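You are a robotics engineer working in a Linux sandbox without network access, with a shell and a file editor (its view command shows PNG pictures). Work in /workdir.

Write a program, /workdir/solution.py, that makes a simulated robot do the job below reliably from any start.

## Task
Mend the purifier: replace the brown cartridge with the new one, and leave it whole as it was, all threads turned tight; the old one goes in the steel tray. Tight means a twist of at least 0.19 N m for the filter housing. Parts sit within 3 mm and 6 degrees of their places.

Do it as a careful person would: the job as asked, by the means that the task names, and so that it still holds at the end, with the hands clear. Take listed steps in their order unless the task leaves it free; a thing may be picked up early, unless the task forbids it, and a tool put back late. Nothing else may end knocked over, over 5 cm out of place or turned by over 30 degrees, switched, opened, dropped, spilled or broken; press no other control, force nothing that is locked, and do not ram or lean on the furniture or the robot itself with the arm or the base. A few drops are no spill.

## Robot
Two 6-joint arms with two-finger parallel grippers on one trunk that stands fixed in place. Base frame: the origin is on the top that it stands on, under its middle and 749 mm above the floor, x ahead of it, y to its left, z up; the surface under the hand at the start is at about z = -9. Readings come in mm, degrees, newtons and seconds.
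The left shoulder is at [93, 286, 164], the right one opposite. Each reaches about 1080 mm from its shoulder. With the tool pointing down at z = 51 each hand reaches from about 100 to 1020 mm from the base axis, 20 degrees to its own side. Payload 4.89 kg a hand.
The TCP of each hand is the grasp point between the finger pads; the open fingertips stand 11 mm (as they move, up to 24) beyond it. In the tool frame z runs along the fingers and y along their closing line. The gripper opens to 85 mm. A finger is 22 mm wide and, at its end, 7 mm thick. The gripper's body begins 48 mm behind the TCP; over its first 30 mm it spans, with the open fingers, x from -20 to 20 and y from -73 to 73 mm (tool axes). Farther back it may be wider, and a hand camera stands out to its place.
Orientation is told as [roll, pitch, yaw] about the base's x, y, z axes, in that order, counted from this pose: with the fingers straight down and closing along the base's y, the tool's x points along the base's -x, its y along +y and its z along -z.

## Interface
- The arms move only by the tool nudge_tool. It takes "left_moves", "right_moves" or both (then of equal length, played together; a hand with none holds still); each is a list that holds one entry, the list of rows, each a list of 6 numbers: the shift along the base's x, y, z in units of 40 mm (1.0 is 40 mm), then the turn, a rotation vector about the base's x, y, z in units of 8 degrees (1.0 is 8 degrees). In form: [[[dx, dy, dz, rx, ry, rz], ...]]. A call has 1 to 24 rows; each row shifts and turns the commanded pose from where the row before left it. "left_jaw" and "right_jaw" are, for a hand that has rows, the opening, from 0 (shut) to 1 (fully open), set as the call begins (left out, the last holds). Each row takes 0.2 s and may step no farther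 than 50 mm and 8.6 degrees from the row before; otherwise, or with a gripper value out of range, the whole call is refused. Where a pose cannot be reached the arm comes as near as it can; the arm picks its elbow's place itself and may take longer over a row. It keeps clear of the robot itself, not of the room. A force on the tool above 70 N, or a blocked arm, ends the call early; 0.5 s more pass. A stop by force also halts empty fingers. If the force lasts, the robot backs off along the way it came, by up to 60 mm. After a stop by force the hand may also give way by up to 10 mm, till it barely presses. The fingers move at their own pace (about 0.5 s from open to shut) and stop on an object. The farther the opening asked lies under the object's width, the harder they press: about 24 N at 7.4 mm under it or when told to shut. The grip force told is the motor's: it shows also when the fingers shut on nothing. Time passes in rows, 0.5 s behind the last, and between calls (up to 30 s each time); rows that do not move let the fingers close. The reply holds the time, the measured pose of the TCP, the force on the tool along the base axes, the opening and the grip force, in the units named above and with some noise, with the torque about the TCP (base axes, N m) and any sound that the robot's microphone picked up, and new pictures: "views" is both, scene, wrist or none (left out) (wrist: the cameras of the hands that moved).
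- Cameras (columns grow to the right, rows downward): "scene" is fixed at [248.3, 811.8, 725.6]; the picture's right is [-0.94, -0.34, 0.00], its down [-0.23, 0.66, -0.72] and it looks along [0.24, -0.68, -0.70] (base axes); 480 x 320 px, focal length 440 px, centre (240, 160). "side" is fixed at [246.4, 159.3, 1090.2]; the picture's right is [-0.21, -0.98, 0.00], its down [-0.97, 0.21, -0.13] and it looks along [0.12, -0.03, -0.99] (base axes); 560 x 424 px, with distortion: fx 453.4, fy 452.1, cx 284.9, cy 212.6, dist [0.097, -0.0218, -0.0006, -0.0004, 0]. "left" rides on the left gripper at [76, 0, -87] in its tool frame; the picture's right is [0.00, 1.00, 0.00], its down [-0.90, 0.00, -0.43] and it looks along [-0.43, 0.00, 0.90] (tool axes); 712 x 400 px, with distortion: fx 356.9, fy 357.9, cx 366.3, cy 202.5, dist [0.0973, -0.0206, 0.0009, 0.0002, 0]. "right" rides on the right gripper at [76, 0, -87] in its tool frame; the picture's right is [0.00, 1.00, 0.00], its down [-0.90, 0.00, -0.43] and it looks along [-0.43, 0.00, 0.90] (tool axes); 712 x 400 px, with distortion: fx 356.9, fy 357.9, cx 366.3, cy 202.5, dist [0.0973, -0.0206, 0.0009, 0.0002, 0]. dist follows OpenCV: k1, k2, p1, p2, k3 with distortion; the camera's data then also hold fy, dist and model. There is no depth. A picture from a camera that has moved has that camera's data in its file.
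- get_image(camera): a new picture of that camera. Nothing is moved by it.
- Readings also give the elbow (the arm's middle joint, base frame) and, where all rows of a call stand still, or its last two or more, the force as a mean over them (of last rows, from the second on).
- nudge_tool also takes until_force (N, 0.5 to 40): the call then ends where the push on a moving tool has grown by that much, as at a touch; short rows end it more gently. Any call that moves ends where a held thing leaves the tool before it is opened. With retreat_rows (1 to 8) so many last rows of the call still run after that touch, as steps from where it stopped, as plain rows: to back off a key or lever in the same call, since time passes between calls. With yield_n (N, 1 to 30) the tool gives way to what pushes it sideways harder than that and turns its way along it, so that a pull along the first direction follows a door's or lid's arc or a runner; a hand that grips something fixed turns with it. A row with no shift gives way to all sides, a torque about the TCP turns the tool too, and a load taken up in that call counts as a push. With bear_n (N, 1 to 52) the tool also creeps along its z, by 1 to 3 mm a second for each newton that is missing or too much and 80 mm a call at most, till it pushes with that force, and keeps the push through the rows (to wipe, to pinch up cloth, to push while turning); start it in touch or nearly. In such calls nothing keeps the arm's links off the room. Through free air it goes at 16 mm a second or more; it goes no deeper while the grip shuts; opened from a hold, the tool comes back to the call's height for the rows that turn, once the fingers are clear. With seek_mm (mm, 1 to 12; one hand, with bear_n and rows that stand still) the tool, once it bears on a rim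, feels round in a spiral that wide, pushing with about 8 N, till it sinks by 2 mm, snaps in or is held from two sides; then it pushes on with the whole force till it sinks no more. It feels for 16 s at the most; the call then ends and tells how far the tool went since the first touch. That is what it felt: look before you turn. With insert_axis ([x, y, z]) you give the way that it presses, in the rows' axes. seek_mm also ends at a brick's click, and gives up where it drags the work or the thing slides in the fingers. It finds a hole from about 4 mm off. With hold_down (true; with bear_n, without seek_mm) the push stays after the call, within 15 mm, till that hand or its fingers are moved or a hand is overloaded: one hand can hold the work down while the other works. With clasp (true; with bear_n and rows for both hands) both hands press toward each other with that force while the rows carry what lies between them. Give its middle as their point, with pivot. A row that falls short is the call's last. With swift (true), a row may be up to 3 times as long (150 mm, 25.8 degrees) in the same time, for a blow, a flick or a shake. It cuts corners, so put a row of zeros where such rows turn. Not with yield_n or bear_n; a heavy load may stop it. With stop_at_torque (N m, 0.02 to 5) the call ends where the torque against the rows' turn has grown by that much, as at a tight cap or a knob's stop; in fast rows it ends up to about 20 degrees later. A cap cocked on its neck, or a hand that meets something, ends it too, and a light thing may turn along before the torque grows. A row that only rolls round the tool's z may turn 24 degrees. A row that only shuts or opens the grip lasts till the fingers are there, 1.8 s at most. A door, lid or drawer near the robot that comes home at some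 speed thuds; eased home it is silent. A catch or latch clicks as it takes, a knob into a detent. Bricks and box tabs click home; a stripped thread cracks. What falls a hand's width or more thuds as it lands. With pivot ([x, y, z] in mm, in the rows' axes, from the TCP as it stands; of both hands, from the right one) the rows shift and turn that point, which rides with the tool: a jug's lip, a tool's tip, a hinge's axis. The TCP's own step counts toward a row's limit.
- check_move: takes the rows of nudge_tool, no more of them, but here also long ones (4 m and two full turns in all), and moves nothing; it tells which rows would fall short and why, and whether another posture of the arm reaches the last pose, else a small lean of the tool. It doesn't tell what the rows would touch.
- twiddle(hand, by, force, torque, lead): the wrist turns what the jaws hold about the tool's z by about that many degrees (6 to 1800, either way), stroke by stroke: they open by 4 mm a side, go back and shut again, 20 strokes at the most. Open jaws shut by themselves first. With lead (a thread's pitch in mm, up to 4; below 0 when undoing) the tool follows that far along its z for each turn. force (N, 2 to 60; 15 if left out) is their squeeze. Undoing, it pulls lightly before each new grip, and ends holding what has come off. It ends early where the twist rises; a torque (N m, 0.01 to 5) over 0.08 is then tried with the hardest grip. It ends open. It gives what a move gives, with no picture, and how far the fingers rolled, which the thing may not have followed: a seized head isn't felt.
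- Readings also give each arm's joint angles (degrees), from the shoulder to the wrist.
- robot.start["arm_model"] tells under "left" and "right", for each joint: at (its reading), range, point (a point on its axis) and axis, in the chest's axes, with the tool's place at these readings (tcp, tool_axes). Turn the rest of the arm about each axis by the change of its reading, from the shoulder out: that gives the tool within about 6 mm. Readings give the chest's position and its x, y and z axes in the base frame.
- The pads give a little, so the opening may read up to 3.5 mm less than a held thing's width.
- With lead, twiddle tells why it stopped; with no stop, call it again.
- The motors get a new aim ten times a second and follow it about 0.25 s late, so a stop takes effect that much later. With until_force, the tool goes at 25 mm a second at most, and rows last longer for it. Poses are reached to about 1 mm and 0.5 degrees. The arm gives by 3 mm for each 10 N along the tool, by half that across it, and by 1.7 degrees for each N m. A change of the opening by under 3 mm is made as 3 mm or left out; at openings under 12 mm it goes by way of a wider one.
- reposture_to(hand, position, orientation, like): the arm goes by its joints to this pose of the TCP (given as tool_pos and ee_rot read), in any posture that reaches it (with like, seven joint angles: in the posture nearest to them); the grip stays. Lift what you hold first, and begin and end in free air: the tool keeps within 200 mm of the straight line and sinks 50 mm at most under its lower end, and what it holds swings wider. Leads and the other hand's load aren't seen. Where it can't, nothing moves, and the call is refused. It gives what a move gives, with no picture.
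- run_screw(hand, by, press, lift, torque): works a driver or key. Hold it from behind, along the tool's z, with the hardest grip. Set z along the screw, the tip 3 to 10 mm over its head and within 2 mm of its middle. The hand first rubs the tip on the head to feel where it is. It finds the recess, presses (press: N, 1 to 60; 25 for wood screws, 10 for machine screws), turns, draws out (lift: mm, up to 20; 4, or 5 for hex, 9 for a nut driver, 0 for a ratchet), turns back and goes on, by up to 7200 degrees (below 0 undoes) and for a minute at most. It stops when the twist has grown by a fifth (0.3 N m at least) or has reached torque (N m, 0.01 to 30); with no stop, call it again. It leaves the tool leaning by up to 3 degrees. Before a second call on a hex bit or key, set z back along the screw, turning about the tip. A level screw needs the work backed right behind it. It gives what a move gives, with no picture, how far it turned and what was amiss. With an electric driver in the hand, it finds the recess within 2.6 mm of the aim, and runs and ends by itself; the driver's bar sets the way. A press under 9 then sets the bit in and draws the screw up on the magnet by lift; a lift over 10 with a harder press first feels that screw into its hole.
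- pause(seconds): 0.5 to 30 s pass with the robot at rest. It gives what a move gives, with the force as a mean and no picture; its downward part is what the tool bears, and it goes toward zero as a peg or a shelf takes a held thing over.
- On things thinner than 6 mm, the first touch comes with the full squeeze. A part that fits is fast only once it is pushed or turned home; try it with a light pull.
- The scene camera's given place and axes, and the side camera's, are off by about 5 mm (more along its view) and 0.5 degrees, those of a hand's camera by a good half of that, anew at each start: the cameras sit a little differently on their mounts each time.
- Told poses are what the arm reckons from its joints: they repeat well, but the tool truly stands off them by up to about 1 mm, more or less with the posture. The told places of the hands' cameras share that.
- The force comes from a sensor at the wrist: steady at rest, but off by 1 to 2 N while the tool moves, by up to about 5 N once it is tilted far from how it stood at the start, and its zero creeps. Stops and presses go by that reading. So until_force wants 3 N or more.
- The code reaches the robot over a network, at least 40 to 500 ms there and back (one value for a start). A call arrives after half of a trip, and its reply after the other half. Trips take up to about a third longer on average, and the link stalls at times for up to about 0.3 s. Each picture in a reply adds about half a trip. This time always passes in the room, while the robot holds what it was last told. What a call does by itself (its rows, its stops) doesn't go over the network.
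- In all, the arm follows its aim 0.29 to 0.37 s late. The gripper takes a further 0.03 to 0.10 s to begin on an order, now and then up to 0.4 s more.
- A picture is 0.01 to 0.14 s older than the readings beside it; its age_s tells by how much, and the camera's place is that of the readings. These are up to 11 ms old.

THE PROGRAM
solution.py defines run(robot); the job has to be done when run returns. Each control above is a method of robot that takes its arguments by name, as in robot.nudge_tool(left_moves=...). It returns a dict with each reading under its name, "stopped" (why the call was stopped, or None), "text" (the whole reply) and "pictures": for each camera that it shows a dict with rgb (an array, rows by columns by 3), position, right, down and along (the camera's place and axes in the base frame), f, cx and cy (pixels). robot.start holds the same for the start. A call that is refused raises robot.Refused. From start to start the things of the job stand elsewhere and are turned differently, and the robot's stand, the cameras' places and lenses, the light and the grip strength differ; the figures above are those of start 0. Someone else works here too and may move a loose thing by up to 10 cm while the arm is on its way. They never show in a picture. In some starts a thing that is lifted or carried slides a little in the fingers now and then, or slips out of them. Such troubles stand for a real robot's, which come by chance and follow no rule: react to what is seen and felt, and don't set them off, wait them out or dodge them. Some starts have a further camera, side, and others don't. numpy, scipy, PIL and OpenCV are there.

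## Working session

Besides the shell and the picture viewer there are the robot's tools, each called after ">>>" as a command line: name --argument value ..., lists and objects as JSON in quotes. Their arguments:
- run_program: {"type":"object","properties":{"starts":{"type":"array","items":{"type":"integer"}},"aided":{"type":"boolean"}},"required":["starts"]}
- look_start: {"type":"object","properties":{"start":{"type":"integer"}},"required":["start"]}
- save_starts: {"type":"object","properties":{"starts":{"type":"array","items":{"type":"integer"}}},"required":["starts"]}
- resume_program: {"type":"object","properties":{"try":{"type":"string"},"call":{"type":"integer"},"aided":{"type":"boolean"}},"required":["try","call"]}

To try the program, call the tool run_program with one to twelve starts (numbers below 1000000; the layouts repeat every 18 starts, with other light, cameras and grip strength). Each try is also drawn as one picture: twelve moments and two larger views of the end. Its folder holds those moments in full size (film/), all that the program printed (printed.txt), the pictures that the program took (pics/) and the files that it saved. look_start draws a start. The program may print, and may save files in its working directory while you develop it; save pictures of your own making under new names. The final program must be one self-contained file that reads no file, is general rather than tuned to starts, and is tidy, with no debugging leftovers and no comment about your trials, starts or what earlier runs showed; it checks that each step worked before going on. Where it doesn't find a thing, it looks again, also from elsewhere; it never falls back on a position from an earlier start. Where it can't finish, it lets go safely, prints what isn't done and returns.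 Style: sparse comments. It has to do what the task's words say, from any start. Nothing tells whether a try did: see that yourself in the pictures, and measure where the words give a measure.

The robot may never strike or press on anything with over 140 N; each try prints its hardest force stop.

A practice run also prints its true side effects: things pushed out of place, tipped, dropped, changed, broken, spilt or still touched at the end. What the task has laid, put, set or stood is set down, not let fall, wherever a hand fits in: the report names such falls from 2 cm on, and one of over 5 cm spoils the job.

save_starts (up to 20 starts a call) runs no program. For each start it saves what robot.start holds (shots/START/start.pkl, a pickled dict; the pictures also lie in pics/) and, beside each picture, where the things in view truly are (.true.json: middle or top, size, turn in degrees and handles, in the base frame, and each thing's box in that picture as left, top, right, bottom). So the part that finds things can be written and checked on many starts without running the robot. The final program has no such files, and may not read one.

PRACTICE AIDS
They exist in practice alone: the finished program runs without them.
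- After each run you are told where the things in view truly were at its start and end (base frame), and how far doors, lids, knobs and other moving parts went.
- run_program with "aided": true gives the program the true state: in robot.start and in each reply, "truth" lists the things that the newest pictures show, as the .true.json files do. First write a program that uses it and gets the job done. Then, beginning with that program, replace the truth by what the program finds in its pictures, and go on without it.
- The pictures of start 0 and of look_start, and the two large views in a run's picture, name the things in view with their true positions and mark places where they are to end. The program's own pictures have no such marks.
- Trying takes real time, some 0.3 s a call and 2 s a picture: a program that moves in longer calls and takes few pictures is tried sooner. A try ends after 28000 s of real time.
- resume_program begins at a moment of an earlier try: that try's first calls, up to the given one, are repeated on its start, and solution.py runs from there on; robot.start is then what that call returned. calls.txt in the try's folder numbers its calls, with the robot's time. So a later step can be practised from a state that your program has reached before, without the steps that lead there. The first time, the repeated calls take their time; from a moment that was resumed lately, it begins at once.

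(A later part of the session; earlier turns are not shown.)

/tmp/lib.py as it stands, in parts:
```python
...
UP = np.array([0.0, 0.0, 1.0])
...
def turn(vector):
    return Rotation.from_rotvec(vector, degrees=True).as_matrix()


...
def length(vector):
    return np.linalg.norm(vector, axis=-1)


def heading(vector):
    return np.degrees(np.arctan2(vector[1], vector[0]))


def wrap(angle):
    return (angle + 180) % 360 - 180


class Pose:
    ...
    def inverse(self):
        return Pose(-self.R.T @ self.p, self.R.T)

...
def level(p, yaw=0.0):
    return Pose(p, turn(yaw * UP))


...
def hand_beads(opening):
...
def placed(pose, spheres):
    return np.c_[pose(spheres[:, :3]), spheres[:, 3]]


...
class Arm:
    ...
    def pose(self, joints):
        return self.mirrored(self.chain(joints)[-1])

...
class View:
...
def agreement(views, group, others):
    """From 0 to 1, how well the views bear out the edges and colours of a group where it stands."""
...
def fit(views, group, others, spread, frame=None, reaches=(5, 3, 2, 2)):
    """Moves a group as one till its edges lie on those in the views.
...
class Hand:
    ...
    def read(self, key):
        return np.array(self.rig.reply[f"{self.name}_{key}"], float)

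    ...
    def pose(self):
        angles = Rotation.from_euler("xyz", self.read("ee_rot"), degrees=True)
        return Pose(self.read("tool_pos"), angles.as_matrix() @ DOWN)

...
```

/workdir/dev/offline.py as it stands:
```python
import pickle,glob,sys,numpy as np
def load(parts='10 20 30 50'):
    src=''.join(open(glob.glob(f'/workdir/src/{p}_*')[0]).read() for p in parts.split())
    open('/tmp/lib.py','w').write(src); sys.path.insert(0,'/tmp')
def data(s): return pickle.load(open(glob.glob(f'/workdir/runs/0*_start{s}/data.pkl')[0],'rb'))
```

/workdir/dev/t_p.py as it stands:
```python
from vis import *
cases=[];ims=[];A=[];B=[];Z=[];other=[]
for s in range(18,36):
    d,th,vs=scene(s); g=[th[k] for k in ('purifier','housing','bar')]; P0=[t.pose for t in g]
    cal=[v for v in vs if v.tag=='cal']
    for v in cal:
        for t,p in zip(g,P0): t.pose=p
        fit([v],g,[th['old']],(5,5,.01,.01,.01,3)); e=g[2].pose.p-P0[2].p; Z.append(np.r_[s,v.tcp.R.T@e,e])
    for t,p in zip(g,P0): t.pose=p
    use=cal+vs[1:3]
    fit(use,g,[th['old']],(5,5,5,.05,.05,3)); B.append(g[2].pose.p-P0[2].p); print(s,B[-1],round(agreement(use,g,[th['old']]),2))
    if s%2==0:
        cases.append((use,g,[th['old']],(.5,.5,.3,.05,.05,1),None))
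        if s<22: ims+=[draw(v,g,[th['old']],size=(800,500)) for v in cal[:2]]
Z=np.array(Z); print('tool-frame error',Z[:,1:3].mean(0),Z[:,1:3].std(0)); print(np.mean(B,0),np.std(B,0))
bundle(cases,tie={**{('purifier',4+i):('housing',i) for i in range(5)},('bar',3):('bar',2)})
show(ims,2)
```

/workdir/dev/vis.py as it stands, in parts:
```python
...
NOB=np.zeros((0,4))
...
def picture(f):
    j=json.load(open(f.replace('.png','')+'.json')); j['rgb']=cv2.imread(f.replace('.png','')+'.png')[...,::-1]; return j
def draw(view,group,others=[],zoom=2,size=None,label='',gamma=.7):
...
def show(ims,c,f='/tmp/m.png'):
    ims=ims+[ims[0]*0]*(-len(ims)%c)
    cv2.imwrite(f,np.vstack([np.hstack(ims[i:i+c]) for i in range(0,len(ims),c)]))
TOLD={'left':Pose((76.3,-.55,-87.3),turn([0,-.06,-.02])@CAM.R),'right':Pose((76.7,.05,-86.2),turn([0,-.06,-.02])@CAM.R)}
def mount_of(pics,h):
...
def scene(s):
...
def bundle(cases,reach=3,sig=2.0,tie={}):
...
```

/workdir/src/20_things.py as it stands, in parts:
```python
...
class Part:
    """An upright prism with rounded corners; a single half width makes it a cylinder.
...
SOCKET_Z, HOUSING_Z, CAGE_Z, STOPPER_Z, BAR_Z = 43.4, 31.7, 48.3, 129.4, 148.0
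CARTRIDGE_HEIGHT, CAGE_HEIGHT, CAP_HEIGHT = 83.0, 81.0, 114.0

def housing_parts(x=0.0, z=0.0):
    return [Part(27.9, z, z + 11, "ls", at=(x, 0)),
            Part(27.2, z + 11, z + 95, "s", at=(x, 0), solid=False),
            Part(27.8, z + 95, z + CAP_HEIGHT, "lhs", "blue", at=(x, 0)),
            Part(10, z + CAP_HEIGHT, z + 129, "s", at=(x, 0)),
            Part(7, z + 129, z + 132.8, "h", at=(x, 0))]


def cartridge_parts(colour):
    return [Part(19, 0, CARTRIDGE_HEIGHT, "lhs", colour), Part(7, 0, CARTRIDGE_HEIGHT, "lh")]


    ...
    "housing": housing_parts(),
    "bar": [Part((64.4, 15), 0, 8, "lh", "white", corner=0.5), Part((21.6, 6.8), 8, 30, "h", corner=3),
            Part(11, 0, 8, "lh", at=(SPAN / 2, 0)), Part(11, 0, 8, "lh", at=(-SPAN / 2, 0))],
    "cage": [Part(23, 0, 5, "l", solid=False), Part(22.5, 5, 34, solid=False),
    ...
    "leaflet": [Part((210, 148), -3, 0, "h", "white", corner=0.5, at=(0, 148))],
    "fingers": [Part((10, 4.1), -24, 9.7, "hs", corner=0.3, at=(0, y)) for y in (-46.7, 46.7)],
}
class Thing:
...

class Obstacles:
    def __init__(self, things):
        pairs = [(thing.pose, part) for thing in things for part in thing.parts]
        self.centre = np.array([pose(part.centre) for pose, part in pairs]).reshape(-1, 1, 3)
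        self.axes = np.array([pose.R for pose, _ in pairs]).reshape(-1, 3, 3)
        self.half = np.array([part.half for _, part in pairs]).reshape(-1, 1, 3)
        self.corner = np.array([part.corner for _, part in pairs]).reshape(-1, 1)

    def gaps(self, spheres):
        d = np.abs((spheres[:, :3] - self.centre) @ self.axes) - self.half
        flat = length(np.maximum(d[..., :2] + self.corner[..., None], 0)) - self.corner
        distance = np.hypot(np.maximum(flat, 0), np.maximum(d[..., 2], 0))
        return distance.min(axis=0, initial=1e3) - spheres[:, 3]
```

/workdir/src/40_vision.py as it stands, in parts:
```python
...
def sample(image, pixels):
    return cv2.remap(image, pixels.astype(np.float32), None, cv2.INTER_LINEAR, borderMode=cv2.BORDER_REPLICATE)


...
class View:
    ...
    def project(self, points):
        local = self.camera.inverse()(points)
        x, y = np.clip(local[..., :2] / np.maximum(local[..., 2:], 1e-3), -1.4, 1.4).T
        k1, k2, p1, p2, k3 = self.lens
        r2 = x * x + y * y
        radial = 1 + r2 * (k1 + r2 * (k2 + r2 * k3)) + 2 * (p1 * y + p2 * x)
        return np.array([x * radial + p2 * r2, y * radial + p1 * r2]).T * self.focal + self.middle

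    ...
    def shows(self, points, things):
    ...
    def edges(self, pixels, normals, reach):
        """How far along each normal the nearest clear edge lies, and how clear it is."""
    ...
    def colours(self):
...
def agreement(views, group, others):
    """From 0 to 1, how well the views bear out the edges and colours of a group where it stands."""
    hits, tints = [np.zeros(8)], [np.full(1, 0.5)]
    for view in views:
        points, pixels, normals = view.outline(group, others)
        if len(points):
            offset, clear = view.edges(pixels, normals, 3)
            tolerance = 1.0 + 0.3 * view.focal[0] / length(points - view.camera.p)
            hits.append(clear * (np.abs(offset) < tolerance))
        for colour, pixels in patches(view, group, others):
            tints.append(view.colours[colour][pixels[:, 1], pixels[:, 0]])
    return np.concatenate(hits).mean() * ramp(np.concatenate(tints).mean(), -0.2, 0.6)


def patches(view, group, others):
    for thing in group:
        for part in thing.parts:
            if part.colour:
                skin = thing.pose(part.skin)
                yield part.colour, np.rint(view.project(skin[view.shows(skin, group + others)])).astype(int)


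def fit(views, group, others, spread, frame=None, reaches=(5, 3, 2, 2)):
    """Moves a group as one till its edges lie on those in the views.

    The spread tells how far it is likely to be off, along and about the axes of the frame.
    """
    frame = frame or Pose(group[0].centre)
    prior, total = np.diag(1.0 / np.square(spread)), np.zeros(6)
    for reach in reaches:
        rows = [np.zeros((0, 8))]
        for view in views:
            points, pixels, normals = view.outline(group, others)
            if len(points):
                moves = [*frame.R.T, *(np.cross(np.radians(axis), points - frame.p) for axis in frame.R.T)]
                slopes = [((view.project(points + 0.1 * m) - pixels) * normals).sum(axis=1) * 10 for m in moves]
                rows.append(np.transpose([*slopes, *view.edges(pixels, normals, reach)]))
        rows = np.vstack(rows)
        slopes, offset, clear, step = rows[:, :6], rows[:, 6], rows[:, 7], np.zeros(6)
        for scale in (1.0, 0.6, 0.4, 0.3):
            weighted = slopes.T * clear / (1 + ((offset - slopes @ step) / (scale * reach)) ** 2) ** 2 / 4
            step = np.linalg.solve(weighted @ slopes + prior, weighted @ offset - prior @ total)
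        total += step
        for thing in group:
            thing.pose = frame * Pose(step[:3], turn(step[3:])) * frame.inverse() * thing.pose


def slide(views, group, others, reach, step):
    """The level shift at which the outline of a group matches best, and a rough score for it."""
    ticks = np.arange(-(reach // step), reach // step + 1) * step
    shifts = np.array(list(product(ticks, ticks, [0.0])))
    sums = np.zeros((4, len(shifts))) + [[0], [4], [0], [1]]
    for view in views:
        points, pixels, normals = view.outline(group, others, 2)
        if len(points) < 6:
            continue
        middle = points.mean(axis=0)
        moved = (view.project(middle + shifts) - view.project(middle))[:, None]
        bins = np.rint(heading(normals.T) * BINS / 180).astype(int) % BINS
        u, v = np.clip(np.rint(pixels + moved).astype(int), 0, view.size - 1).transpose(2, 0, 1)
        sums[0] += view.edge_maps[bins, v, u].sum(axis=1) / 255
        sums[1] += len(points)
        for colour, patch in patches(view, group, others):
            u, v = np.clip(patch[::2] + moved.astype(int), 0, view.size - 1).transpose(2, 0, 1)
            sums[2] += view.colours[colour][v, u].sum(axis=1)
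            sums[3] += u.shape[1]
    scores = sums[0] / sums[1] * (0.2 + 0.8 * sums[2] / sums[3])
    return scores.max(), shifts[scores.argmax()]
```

```bash
cd /workdir && sed -i 's/corner=0.3, at=(0, y)) for y in (-46.7, 46.7)/corner=0.3, at=(-0.4, y)) for y in (-46.7, 46.7)/; s/-24, 9.7, "hs"/-24, 10, "hs"/' src/20_things.py && cd dev && python3 t_p.py | sed -n 19,20p; cd ..; grep -v "^  *\[" runs/016_start0/printed.txt | cut -c1-130 | grep -E "seen|held|insert"; ls runs/016_start1/pics/*.png | xargs -n1 basename | tr '\n' ' '; grep -E "seen|held" runs/016_start1/printed.txt | cut -c1-100
```

```text
tool-frame error [ 0.11 -0.17] [0.54 0.53]
[-0.26 -0.14  0.53] [0.49 0.49 0.69]
   seen bar [356.0, 131.0, 155.0] -135.0 0 [356.4 131.4 155. ]
   seen bar [356.0, 131.0, 155.0] -135.0 0 [356.4 131.4 155. ]
   held bar [-0.2  0.  -1. ] 60.0 0
   seen housing [390.0, 165.0, 89.0] -135.0 0 [390.  165.   89.2]
   seen housing [390.0, 165.0, 89.0] -135.0 0 [390.  165.   89.2]
   held housing [ 0.4 -0.1  1.5] -131.0 0
   seen cage [389.0, 165.0, 80.0] -135.0 0 [390.  165.   79.8]
   seen cage [389.0, 165.0, 80.0] -135.0 0 [390.  165.   79.8]
   seen stopper [390.0, 165.0, 121.0] -135.0 0 [390.  165.  121.4]
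   seen stopper [390.0, 165.0, 121.0] -135.0 0 [390.  165.  121.4]
   seen cage [390.0, 165.0, 80.0] -135.0 0 [390.  165.   79.8]
   seen cage [390.0, 165.0, 80.0] -135.0 0 [390.  165.   79.8]
   held cage [-0.8  0.2  0.2] -145.0 0
   seen old [390.0, 165.0, 76.0] -135.0 0 [390.  165.   75.9]
   seen old [390.0, 165.0, 76.0] -135.0 0 [390.  165.   75.9]
   held old [ 0.7 -0.3  0.5] 150.0 0
   seen new [382.0, 400.0, 44.0] 5.0 0 [382. 400.  44.]
   seen new [382.0, 400.0, 44.0] 5.0 0 [382. 400.  44.]
   held new [0.2 0.3 0.2] -15.0 0
   seen purifier [336.0, 112.0, 84.0] -135.0 0 [390. 165.  -9.]
insert new (0, 0) -0.6 [-0.6  0.4  0.2]
   seen cage [460.0, 281.0, 31.0] -145.0 0 [460.  280.3  31. ]
   seen cage [460.0, 281.0, 31.0] -145.0 0 [460.  280.3  31. ]
   held cage [-1.   0.7 -0.1] -129.0 0
   seen purifier [336.0, 112.0, 84.0] -135.0 0 [390. 165.  -9.]
insert cage (0, 0) -0.3 [-0.1 -0.3  0.9]
   seen housing [380.0, -40.0, 57.0] -131.0 0 [380.  -39.6  55.7]
   seen housing [380.0, -40.0, 57.0] -131.0 0 [380.  -39.6  55.7]
   held housing [-0.1  0.2  1.3] -59.0 0
   seen purifier [336.0, 112.0, 84.0] -135.0 0 [390. 165.  -9.]
insert housing (0, 0) 6.1 [-3.2  3.1  0.2]
   seen bar [239.0, 200.0, 7.0] 60.0 0 [239.1 200.    7.5]
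   seen bar [284.0, 257.0, 7.0] 60.0 0 [239.1 200.    7.5]
   held bar [-0.6 -0.2 -0.9] -134.0 0
   seen purifier [337.0, 112.0, 84.0] -135.0 0 [390. 165.  -9.]
insert bar (0, 0) 14.5 [-1.8  2.4  0.7]
   held bar [-0.  -0.4 -0.4] -133.0 0
   seen purifier [337.0, 112.0, 84.0] -135.0 0 [390. 165.  -9.]
insert bar (np.float64(1.1), np.float64(0.0)) 15.3 [-0.9  0.4 -0.3]
   held bar [-0.5 -0.1 -0.7] -134.0 0
   seen purifier [337.0, 112.0, 84.0] -135.0 0 [390. 165.  -9.]
insert bar (np.float64(0.5500000000000002), np.float64(0.9526279441628825)) 12.7 [-1.8 -0.2 -0.2]
   held bar [-0.6 -0.3 -1.1] -134.0 0
   seen purifier [337.0, 112.0, 84.0] -135.0 0 [390. 165.  -9.]
insert bar (np.float64(-0.5499999999999998), np.float64(0.9526279441628827)) 0.2 [-0.8  0.1  0.9]
000_left.png 000_right.png 000_scene.png 000_side.png 005_right.png 007_left.png 010_left.png 012_left.png 016_left.png 021_left.png 028_left.png 037_left.png 041_left.png 087_left.png 096_left.png 099_left.png 105_right.png 109_right.png 124_left.png 128_left.png 134_left.png 142_left.png 145_left.png 151_left.png 161_left.png 164_left.png 171_left.png 180_left.png 183_left.png 189_left.png 190_left.png 196_left.png 200_left.png 205_left.png 206_left.png 224_left.png 227_left.png 233_left.png 234_left.png 277_left.png 280_left.png 285_left.png 286_left.png 291_left.png 292_left.png    seen bar [236.0, 142.0, 154.0] -90.0 0 [235.  141.5 154. ]
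   seen bar [236.0, 142.0, 154.0] -90.0 0 [235.  141.5 154. ]
   held bar [-0.5 -0.7 -0.5] 0.0 0
   seen housing [235.0, 189.0, 89.0] -90.0 0 [235.  189.   88.2]
   seen housing [235.0, 189.0, 89.0] -90.0 0 [235.  189.   88.2]
   held housing [-0.   0.3  3.4] -40.0 0
   seen cage [235.0, 189.0, 79.0] -89.0 0 [235.  189.   78.8]
   seen cage [235.0, 189.0, 79.0] -89.0 0 [235.  189.   78.8]
   seen stopper [234.0, 189.0, 121.0] -90.0 0 [235.  189.  120.4]
   seen stopper [234.0, 189.0, 121.0] -90.0 0 [235.  189.  120.4]
   seen cage [234.0, 189.0, 79.0] -89.0 0 [235.  189.   78.8]
   seen cage [234.0, 189.0, 79.0] -89.0 0 [235.  189.   78.8]
   held cage [-1.1 -1.1  0.5] -29.0 0
   seen old [235.0, 189.0, 75.0] -89.0 0 [235.  189.   74.9]
   seen old [235.0, 189.0, 75.0] -89.0 0 [235.  189.   74.9]
   held old [-0.  0.  1.] -89.0 0
   seen new [298.0, 413.0, 9.0] 128.0 90 [298. 413.   9.]
   seen new [298.0, 413.0, 9.0] 128.0 90 [298. 413.   9.]
   held new [-0.1 -0.3  0.6] -15.0 0
   seen new [359.0, 420.0, 32.0] -15.0 0 [360.2 420.5  31.7]
   seen new [359.0, 420.0, 32.0] -15.0 0 [359.  420.   31.7]
   held new [ 0.7  0.2 -0.3] -105.0 0
   seen purifier [236.0, 114.0, 83.0] -89.0 0 [235. 189. -10.]
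   seen cage [318.0, 320.0, 31.0] -29.0 0 [319.4 320.9  30.5]
   seen cage [318.0, 320.0, 31.0] -29.0 0 [318.  320.   30.5]
   held cage [-0.2  0.1  0.3] -89.0 1
   seen purifier [236.0, 114.0, 83.0] -89.0 0 [235. 189. -10.]
   seen housing [200.0, -100.0, 57.0] -40.0 0 [ 199.8 -100.    53.4]
   seen housing [200.0, -100.0, 57.0] -40.0 0 [ 199.8 -100.    53.4]
   held housing [1.  0.6 3.8] -70.0 0
   seen purifier [236.0, 114.0, 83.0] -89.0 0 [235. 189. -10.]
   seen bar [459.0, 300.0, 6.0] 0.0 0 [459.6 300.3   6.2]
   seen bar [459.0, 300.0, 6.0] 0.0 0 [459.6 300.3   6.2]
   held bar [-0.3  0.5  0.4] -88.0 0
   seen purifier [236.0, 114.0, 83.0] -90.0 0 [235. 189. -10.]
   held bar [ 0.1 -0.2 -0.1] -88.0 0
   seen purifier [236.0, 114.0, 83.0] -90.0 0 [235. 189. -10.]
```

```bash
cd /workdir && sed -i 's/-24, 10, "hs"/-24, 9.6, "hs"/; s/at=(-0.4, y))/at=(-0.3, y))/' src/20_things.py && cd dev && cat > t_c.py <<'E'
from vis import *
import sys
RUNS={0:dict(z=-9,P=level((389.7,164.8,-9),-135),cal={'left':[0,7,9],'right':[0,4]},
  C=[('bar',[13,16],'left',None),('housing',[34,38],'left',None),('cage',[91,94],'left',None),('cage',[100,103],'right',None),('cage+',[119,123],'left',None),('old',[136,140],'left',None),('new',[154,157],'left',(382,400,3)),('cage',[170,174],'left',(460,281,-9)),('housing',[198,201],'left',(380,-40,-9))]),
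 1:dict(z=-10,P=level((234.8,189,-10),-89.4),cal={'left':[0,7,10,12],'right':[0,5]},
  C=[('bar',[16,21],'left',None),('housing',[37,41],'left',None),('cage',[96,99],'left',None),('cage',[105,109],'right',None),('cage+',[124,128],'left',None),('old',[142,145],'left',None),('new',[180,183],'left',(359,420,-10)),('cage',[196,200],'left',(318,320,-10)),('housing',[224,227],'left',(200,-100,-10))])}
SEAT=dict(bar=(47.5,0,BAR_Z),housing=(0,0,HOUSING_Z),cage=(0,0,CAGE_Z),old=(0,0,SOCKET_Z))
W=dict(bar=14,housing=56,cage=46,old=38,new=38)
cases=[];ims=[]
for s,r in RUNS.items():
    pic=lambda i,h:picture(f'/workdir/runs/016_start{s}/pics/{i:03d}_{h}')
    M={h:mount_of([pic(i,h) for i in I],h)[0] for h,I in r['cal'].items()}
    for name,I,h,p in r['C']:
        n=name.strip('+'); vs=[]
        for i in I:
            T=View(pic(i,h),Pose(),NOB).camera*TOLD[h].inverse(); vs.append(View(pic(i,h),M[h],placed(T,hand_beads((15 if h=='right' else W[n])+18))))
        g=[Thing(n,r['P']*Pose(SEAT[n]) if p is None else Pose(p))]; o=[Thing('purifier',r['P'])]; p0=g[0].pose
        if n=='cage': (o if '+' in name else g).append(Thing('stopper',p0+(81.1+5*('+' in name))*UP))
        if n=='bar': o.append(Thing('housing',r['P']+HOUSING_Z*UP))
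        sp=(3,3,.1,.02,.02,2 if n=='bar' else .01); fit(vs,g,o,sp,reaches=(7,5,3,2,2)); cases.append((vs,g,o,sp,None))
        print(s,name,g[0].pose.p-p0.p,[round(agreement([v],g,o),2) for v in vs],'yaw',round(wrap(heading(T.R[:,1])-heading(p0.R[:,0]))))
        if s==0 or name in('cage+','new','old'): ims.append(draw(vs[1],g,o,size=(450,480),label=name,gamma=.5))
bundle(cases,reach=5,tie={('bar',3):('bar',2)}); show(ims,4)
E
python3 t_c.py
```

```text
0 bar [0.05 0.15 0.01] [np.float64(0.69), np.float64(0.7)] yaw -90
0 housing [ 0.93  0.4  -0.  ] [np.float64(0.58), np.float64(0.53)] yaw -120
0 cage [-0.03  1.46  0.12] [np.float64(0.71), np.float64(0.28)] yaw 145
0 cage [-0.14  0.37 -0.01] [np.float64(0.82), np.float64(0.7)] yaw -35
0 cage+ [ 0.1   0.41 -0.01] [np.float64(0.76), np.float64(0.7)] yaw -120
0 old [ 0.17  0.16 -0.02] [np.float64(0.88), np.float64(0.81)] yaw -120
0 new [ 0.19 -0.08 -0.02] [np.float64(0.88), np.float64(0.74)] yaw 125
0 cage [-0.91  0.21 -0.02] [np.float64(0.68), np.float64(0.53)] yaw 90
0 housing [-1.19 -0.03  0.01] [np.float64(0.74), np.float64(0.58)] yaw 30
1 bar [-0.04 -0.09  0.  ] [np.float64(0.65), np.float64(0.65)] yaw 90
1 housing [ 0.58 -0.37  0.01] [np.float64(0.63), np.float64(0.38)] yaw 120
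1 cage [0.74 0.73 0.04] [np.float64(0.64), np.float64(0.36)] yaw 49
1 cage [-1.46 -0.01 -0.  ] [np.float64(0.8), np.float64(0.74)] yaw -131
1 cage+ [-1.19  0.42 -0.  ] [np.float64(0.77), np.float64(0.7)] yaw 119
1 old [-0.38  0.33 -0.02] [np.float64(0.75), np.float64(0.84)] yaw 119
1 new [ 0.29 -0.37 -0.02] [np.float64(0.84), np.float64(0.83)] yaw 120
1 cage [-0.11  0.44 -0.  ] [np.float64(0.65), np.float64(0.53)] yaw 90
1 housing [ 0.24 -0.76 -0.01] [np.float64(0.64), np.float64(0.57)] yaw 60
('bar', 0) x +1.17 y +0.48 l +3.47 h -1.51  | hits l 0.88(220) h 0.80(398)
('bar', 1) x +0.54 y +0.18 h -0.11  | hits h 0.64(172)
('bar', 2) r -0.62 at +0.63 h +0.36  | hits h 0.82(175)
('cage', 0) r -0.13 l +0.40  | hits l 0.53(709)
('cage', 2) r -0.36 l +0.48  | hits l 0.36(613)
('cage', 3) r -0.04 l +0.16 h -0.13  | hits l 0.66(500) h 0.70(756) s 0.89(158)
('housing', 0) r -0.38 l +1.98  | hits l 0.36(252) s 0.53(64)
('housing', 1) r +0.09  | hits s 0.41(512)
('housing', 2) r -0.30 l -0.21 h +1.65  | hits l 0.40(241) h 0.69(540) s 0.21(128)
('housing', 3) r -0.61  | hits s 0.42(96)
('housing', 4) r -0.46 h +0.82  | hits h 0.53(135)
('new', 0) r -0.29 l +0.44 h +0.41  | hits l 0.71(96) h 0.62(192) s 0.77(264)
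('new', 1) r +0.15 h +1.32  | hits h 0.90(72)
('old', 0) r -0.33 l +0.16 h +0.26  | hits l 0.71(96) h 0.57(192) s 0.84(264)
('old', 1) r +0.24 h +0.90  | hits h 0.94(72)
('stopper', 0) r +0.04 l +0.22 h +0.06  | hits l 0.58(259) h 0.54(366)
('stopper', 1) r -0.05 h -0.03  | hits h 0.32(184) s 0.67(80)
```

View /tmp/m.png

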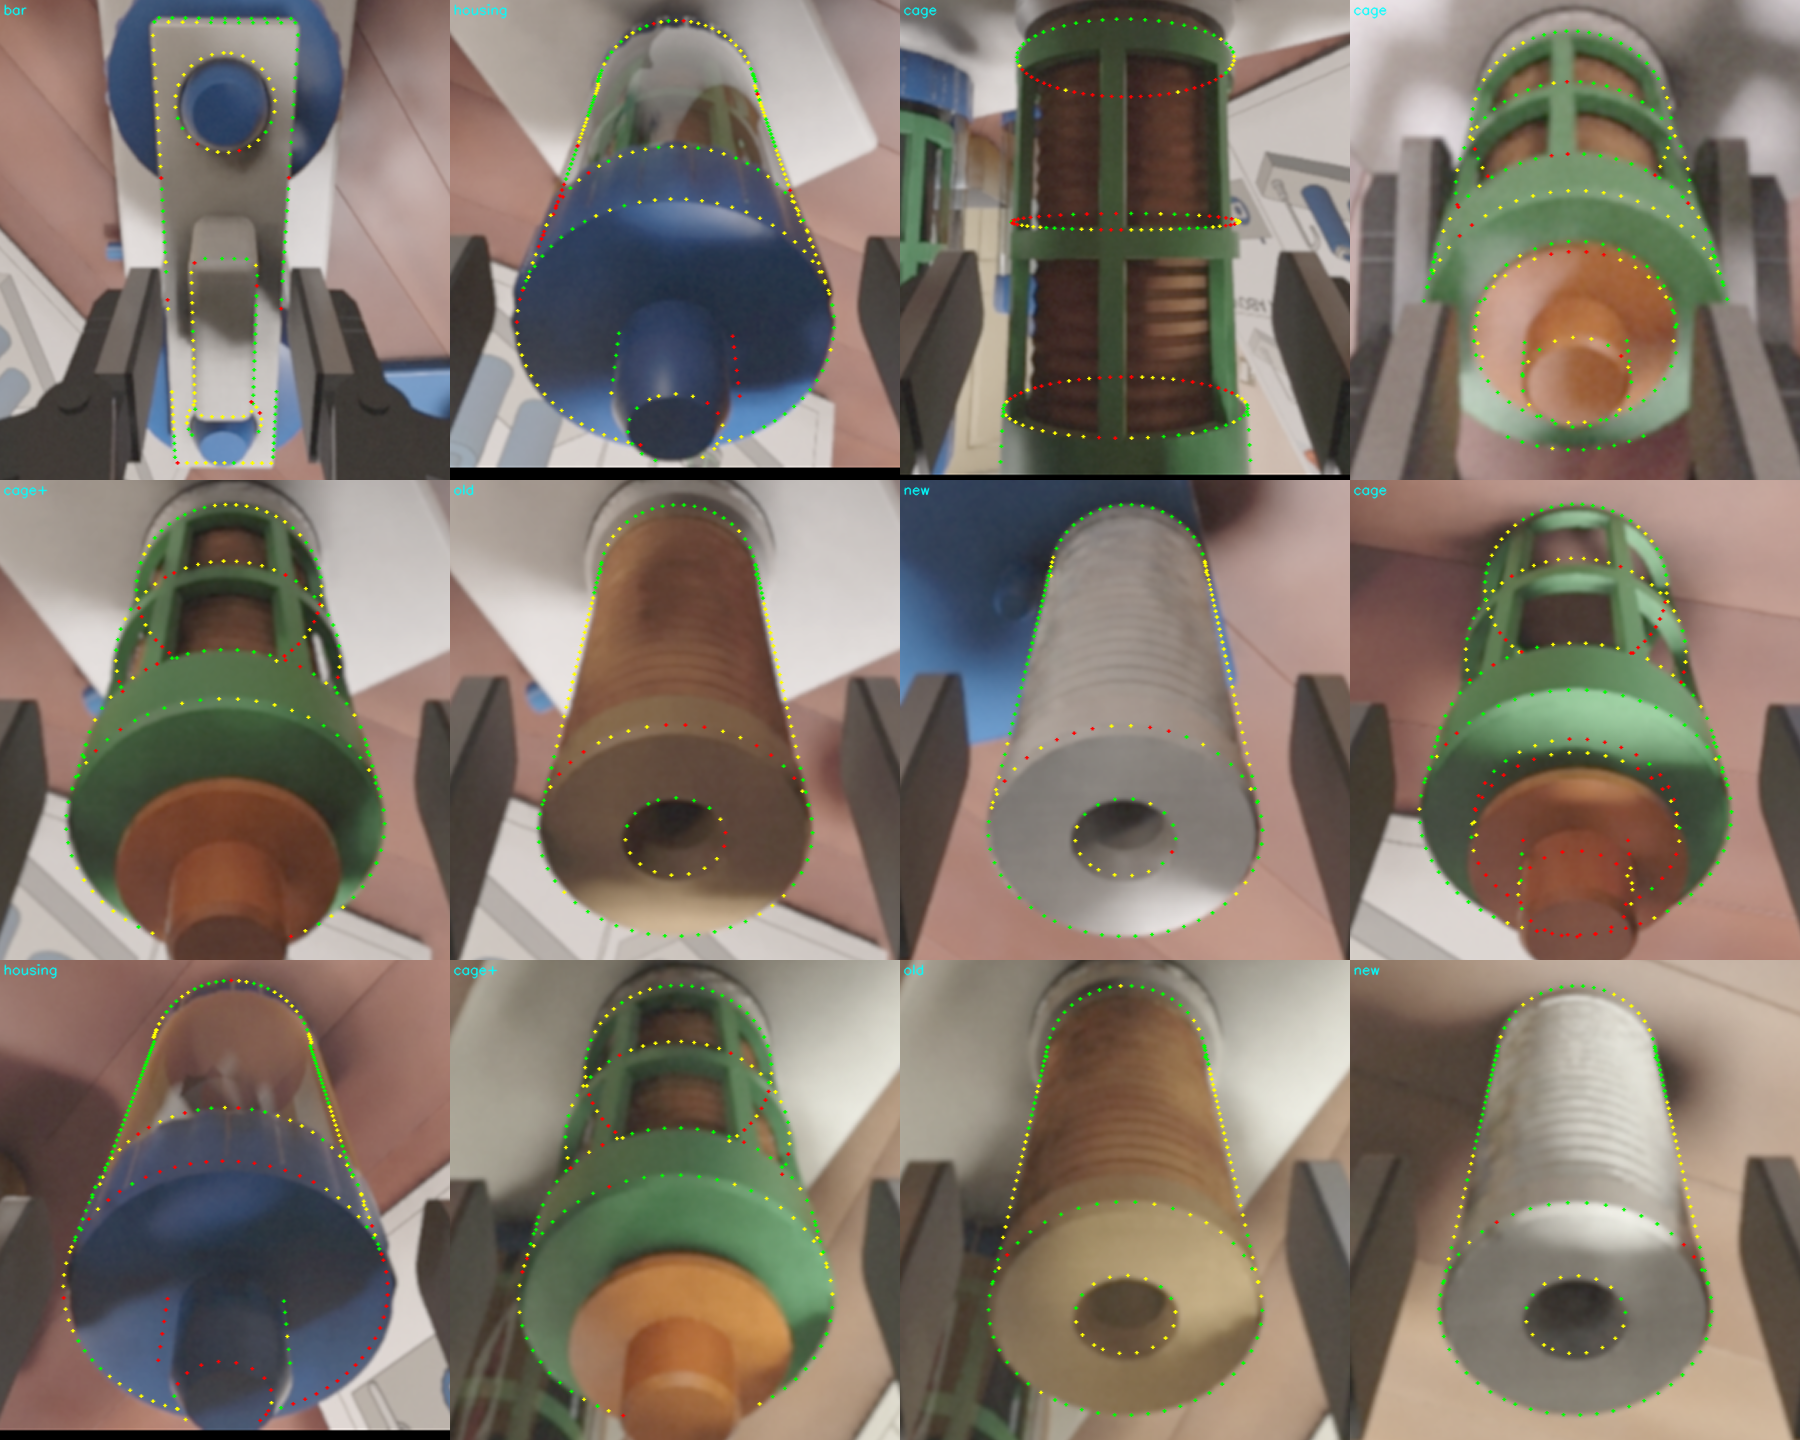

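```bash
cd /workdir && python3 - <<'E'
f='src/20_things.py'; s=open(f).read()
s=s.replace('''    return [Part(27.9, z, z + 11, "ls", at=(x, 0)),
            Part(27.2, z + 11, z + 95, "s", at=(x, 0), solid=False),
            Part(27.8, z + 95, z + CAP_HEIGHT, "lhs", "blue", at=(x, 0)),
            Part(10, z + CAP_HEIGHT, z + 129, "s", at=(x, 0)),
            Part(7, z + 129, z + 132.8, "h", at=(x, 0))]''','''    return [Part(27.7, z + 1.5, z + 11, "ls", at=(x, 0)),
            Part(27.3, z + 11, z + 95, "s", at=(x, 0), solid=False),
            Part(27.6, z + 95, z + CAP_HEIGHT, "lhs", "blue", at=(x, 0)),
            Part(9.6, z + CAP_HEIGHT, z + 129, "s", at=(x, 0)),
            Part(6.6, z + 129, z + 133, "h", at=(x, 0))]''')
s=s.replace('83.0, 81.0, 114.0','83.2, 81.0, 114.7')
s=s.replace('Part(19, 0, CARTRIDGE_HEIGHT, "lhs", colour), Part(7, 0,','Part(18.7, 0, CARTRIDGE_HEIGHT, "lhs", colour), Part(7.2, 0,')
s=s.replace('Part((64.4, 15), 0, 8,','Part((64.5, 15.1), 0, 8,').replace('Part(11, 0, 8,','Part(10.4, 0, 8,')
s=s.replace('''class Obstacles:''','''def put(group, pose):
    """Brings the first thing of a group to a pose, and the rest along with it."""
    change = pose * group[0].pose.inverse()
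    for thing in group[1:]:
        thing.pose = change * thing.pose
    group[0].pose = pose


class Obstacles:''')
open(f,'w').write(s)
f='src/40_vision.py'; s=open(f).read()
s=s.replace('''            offset, clear = view.edges(pixels, normals, 3)
            tolerance = 1.0 + 0.3 * view.focal[0]''','''            offset, clear = view.edges(pixels, normals, 3)
            tolerance = 1.1 + 0.6 * view.focal[0]''')
s=s.replace("hits, tints = [np.zeros(8)]","hits, tints = [np.zeros(24)]").replace("+ [[0], [4], [0], [1]]","+ [[0], [20], [0], [1]]")
s=s.replace('''        for thing in group:
            thing.pose = frame * Pose(step[:3], turn(step[3:])) * frame.inverse() * thing.pose''','''        put(group, frame * Pose(step[:3], turn(step[3:])) * frame.inverse() * group[0].pose)
    return agreement(views, group, others)''')
open(f,'w').write(s)
E
cat >> src/40_vision.py <<'E'


def best_fit(views, group, others, poses, spread, frame=None):
    results = []
    for pose in poses:
        put(group, pose)
        results.append((fit(views, group, others, spread, frame), group[0].pose))
    score, pose = max(results, key=lambda result: result[0])
    put(group, pose)
    return score


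TILE = 54


def postures(name):
    """The ways in which a thing can rest, each with the turns to try it at."""
    def lying(radius, turns):
        return Pose(radius * UP, turn([90, 0, 0])), range(0, turns, 10)

    return {"purifier": [(Pose(), range(0, 360, 4))],
            "leaflet": [(Pose(R=turn([62.5, 0, 0])), range(-135, -44, 2))],
            "stand": [(Pose(), range(0, 90, 10))],
            "tray": [(Pose(), range(0, 180, 6))],
            "bar": [(Pose(), range(0, 180, 6))],
            "housing": [(Pose(), [0]), lying(28, 360)],
            "cage": [(Pose(), [0]), lying(23, 360)],
            "old": [(Pose(), [0]), lying(19, 180)],
            "new": [(Pose(), [0]), (Pose(12 * UP), [0]), lying(19, 180)]}[name]


def search(views, group, others, grid, spread):
    """Tries a group wherever its colour shows over a grid of places, and leaves it at the best."""
    lead, rough = group[0], []
    part = [part for part in lead.parts if part.colour][-1]
    for posture, yaws in postures(lead.name):
        posture += posture(part.centre) * [-1, -1, 0]
        probes, votes = grid + posture(part.centre), np.zeros(len(grid))
        for view in views:
            tint = sample(view.colours[part.colour], view.project(probes)[None])[0]
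            votes += view.shows(probes, others) * (tint - 0.35)
        likely = grid[(votes > 0) & (Obstacles(others).gaps(np.c_[probes, 0 * votes]) > 0)]
        for tile, yaw in product(np.unique(np.rint(likely[:, :2] / TILE), axis=0), yaws):
            put(group, level(np.r_[TILE * tile, grid[0, 2]], yaw) * posture)
            score, shift = slide(views, group, others, TILE / 2, 3)
            rough.append((score, lead.pose + shift))
    rough.sort(key=lambda result: -result[0])
    return best_fit(views, group, others, [pose for _, pose in rough[:12]], spread) if rough else 0.0
E
sed -i 's/frame=None, reaches=(5, 3, 2, 2)/frame=None, reaches=(8, 5, 3, 2, 2)/' src/40_vision.py
cat > dev/t_s.py <<'E'
from vis import *
import time,sys
for s in map(int,sys.argv[2:]) if sys.argv[2:] else range(18,36):
    d,th,vs=scene(s); vs=[v for v in vs if v.tag=='survey']; tr={k:(t.centre,t.pose) for k,t in th.items()}; z=th['purifier'].pose.p[2]+float(sys.argv[1]); known=[]; out=''
    for k in ('purifier','leaflet','stand','tray','new'):
        grid=np.array(list(product(range(60,700,10),range(-500,700,10),[z]))); t=time.time()
        g=[th[n] for n in (('purifier','housing','bar') if k=='purifier' else (k,))]
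        a=search(vs,g,known,grid,(5,5,8 if k=='purifier' else .3,.02,.02,4)); known+=g
        if k=='purifier': z=th[k].pose.p[2]; out+='dz %+.1f '%(z-tr[k][1].p[2])
        out+='%s %.2f e%.1f %.0fs | '%(k[:4],a,length(th[k].centre-tr[k][0]),time.time()-t)
    print(s,out,flush=True)
E
cd dev; export OMP_NUM_THREADS=1 OPENBLAS_NUM_THREADS=1; (python3 t_s.py 8 18 19 20 21 22 23 24 25 26 > /tmp/a.txt 2>&1 &  sleep 2; python3 t_s.py -8 27 28 29 30 31 32 33 34 35 > /tmp/b.txt 2>&1; wait); cat /tmp/a.txt /tmp/b.txt
```

```text
Still running in the background as job /tmp/bash_jobs.1000/c7b0e2d00e80 (pid 3571).
```

```bash
cat /tmp/a.txt /tmp/b.txt; nproc; uptime
```

```text
18 dz +3.1 puri 0.89 e3.5 73s | leaf 0.80 e3.8 26s | stan 0.86 e3.9 1s | tray 0.73 e3.8 18s | new 0.88 e3.4 15s | 
19 dz -1.1 puri 0.78 e1.7 40s | leaf 0.71 e1.3 23s | stan 0.80 e1.4 1s | tray 0.82 e1.8 17s | new 0.78 e1.1 13s | 
20 dz +2.5 puri 0.86 e3.5 36s | leaf 0.74 e4.8 22s | stan 0.77 e3.0 1s | tray 0.64 e4.6 16s | new 0.87 e2.3 14s | 
21 dz +0.1 puri 0.85 e0.3 55s | leaf 0.61 e7.6 23s | stan 0.86 e1.2 1s | tray 0.70 e2.2 16s | new 0.84 e0.5 13s | 
22 dz +3.4 puri 0.83 e3.5 38s | leaf 0.55 e4.1 22s | stan 0.88 e3.9 1s | tray 0.62 e4.9 17s | new 0.78 e5.4 14s | 
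27 dz +1.2 puri 0.76 e3.1 45s | leaf 0.48 e8.5 24s | stan 0.67 e4.8 1s | tray 0.75 e4.9 17s | new 0.73 e430.5 15s | 
28 dz +0.2 puri 0.84 e1.0 40s | leaf 0.75 e2.6 26s | stan 0.68 e2.7 1s | tray 0.70 e1.4 16s | new 0.89 e1.1 13s | 
29 dz +0.0 puri 0.84 e1.1 39s | leaf 0.61 e2.0 23s | stan 0.89 e2.2 1s | tray 0.77 e1.5 16s | new 0.83 e1.9 13s | 
30 dz +2.8 puri 0.84 e3.2 28s | leaf 0.68 e4.6 22s | stan 0.67 e3.6 1s | tray 0.66 e4.0 15s | new 0.86 e4.2 13s | 
31 dz +3.0 puri 0.88 e3.3 57s | leaf 0.81 e4.2 23s | stan 0.81 e3.7 1s | tray 0.72 e3.2 17s | new 0.95 e4.2 14s | 
2
 02:02:41 up  1:56,  0 users,  load average: 2.00, 1.77, 1.05
```

```bash
kill -- -$(cat /tmp/bash_jobs.1000/c7b0e2d00e80/pid); cd /workdir/dev; export OMP_NUM_THREADS=1 OPENBLAS_NUM_THREADS=1; cat >> t_s.py <<'E'
    if len(sys.argv)==3: show([draw(v,known,zoom=1.2) for v in vs],2)
E
python3 -m cProfile -s tottime t_s.py -8 27 | head -24 | cut -c1-130
```

```text
27 dz +1.2 puri 0.76 e3.1 48s | leaf 0.48 e8.5 28s | stan 0.67 e4.8 1s | tray 0.75 e4.9 19s | new 0.73 e430.5 16s | 
         73970426 function calls (73955674 primitive calls) in 113.070 seconds

   Ordered by: internal time

   ncalls  tottime  percall  cumtime  percall filename:lineno(function)
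    20347   14.289    0.001  108.476    0.005 lib.py:460(slide)
   892112   14.010    0.000   28.849    0.000 lib.py:320(passes)
  4009794   13.606    0.000   13.606    0.000 {method 'reduce' of 'numpy.ufunc' objects}
   517394    9.851    0.000   15.099    0.000 lib.py:346(project)
   253313    8.287    0.000   18.246    0.000 lib.py:178(hides)
  1094415    6.962    0.000    9.705    0.000 _index_tricks_impl.py:344(__getitem__)
  1542664    6.256    0.000    6.481    0.000 _methods.py:98(_clip)
  2099949    4.985    0.000    5.293    0.000 lib.py:44(__call__)
  1867983    4.690    0.000    9.379    0.000 _linalg.py:2623(norm)
   162821    3.548    0.000   66.878    0.000 lib.py:357(shows)
  6148510    2.948    0.000    2.948    0.000 {built-in method numpy.array}
   900905    1.846    0.000    2.888    0.000 lib.py:53(inverse)
   338892    1.763    0.000    5.166    0.000 lib.py:113(marks)
  1542664    1.219    0.000    9.078    0.000 fromnumeric.py:2241(clip)
  1867983    1.216    0.000   10.776    0.000 lib.py:28(length)
    83184    1.210    0.000   50.731    0.001 lib.py:367(outline)
  8788527    1.062    0.000    1.063    0.000 {built-in method builtins.isinstance}
   274840    1.000    0.000    1.000    0.000 {method 'astype' of 'numpy.ndarray' objects}
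```

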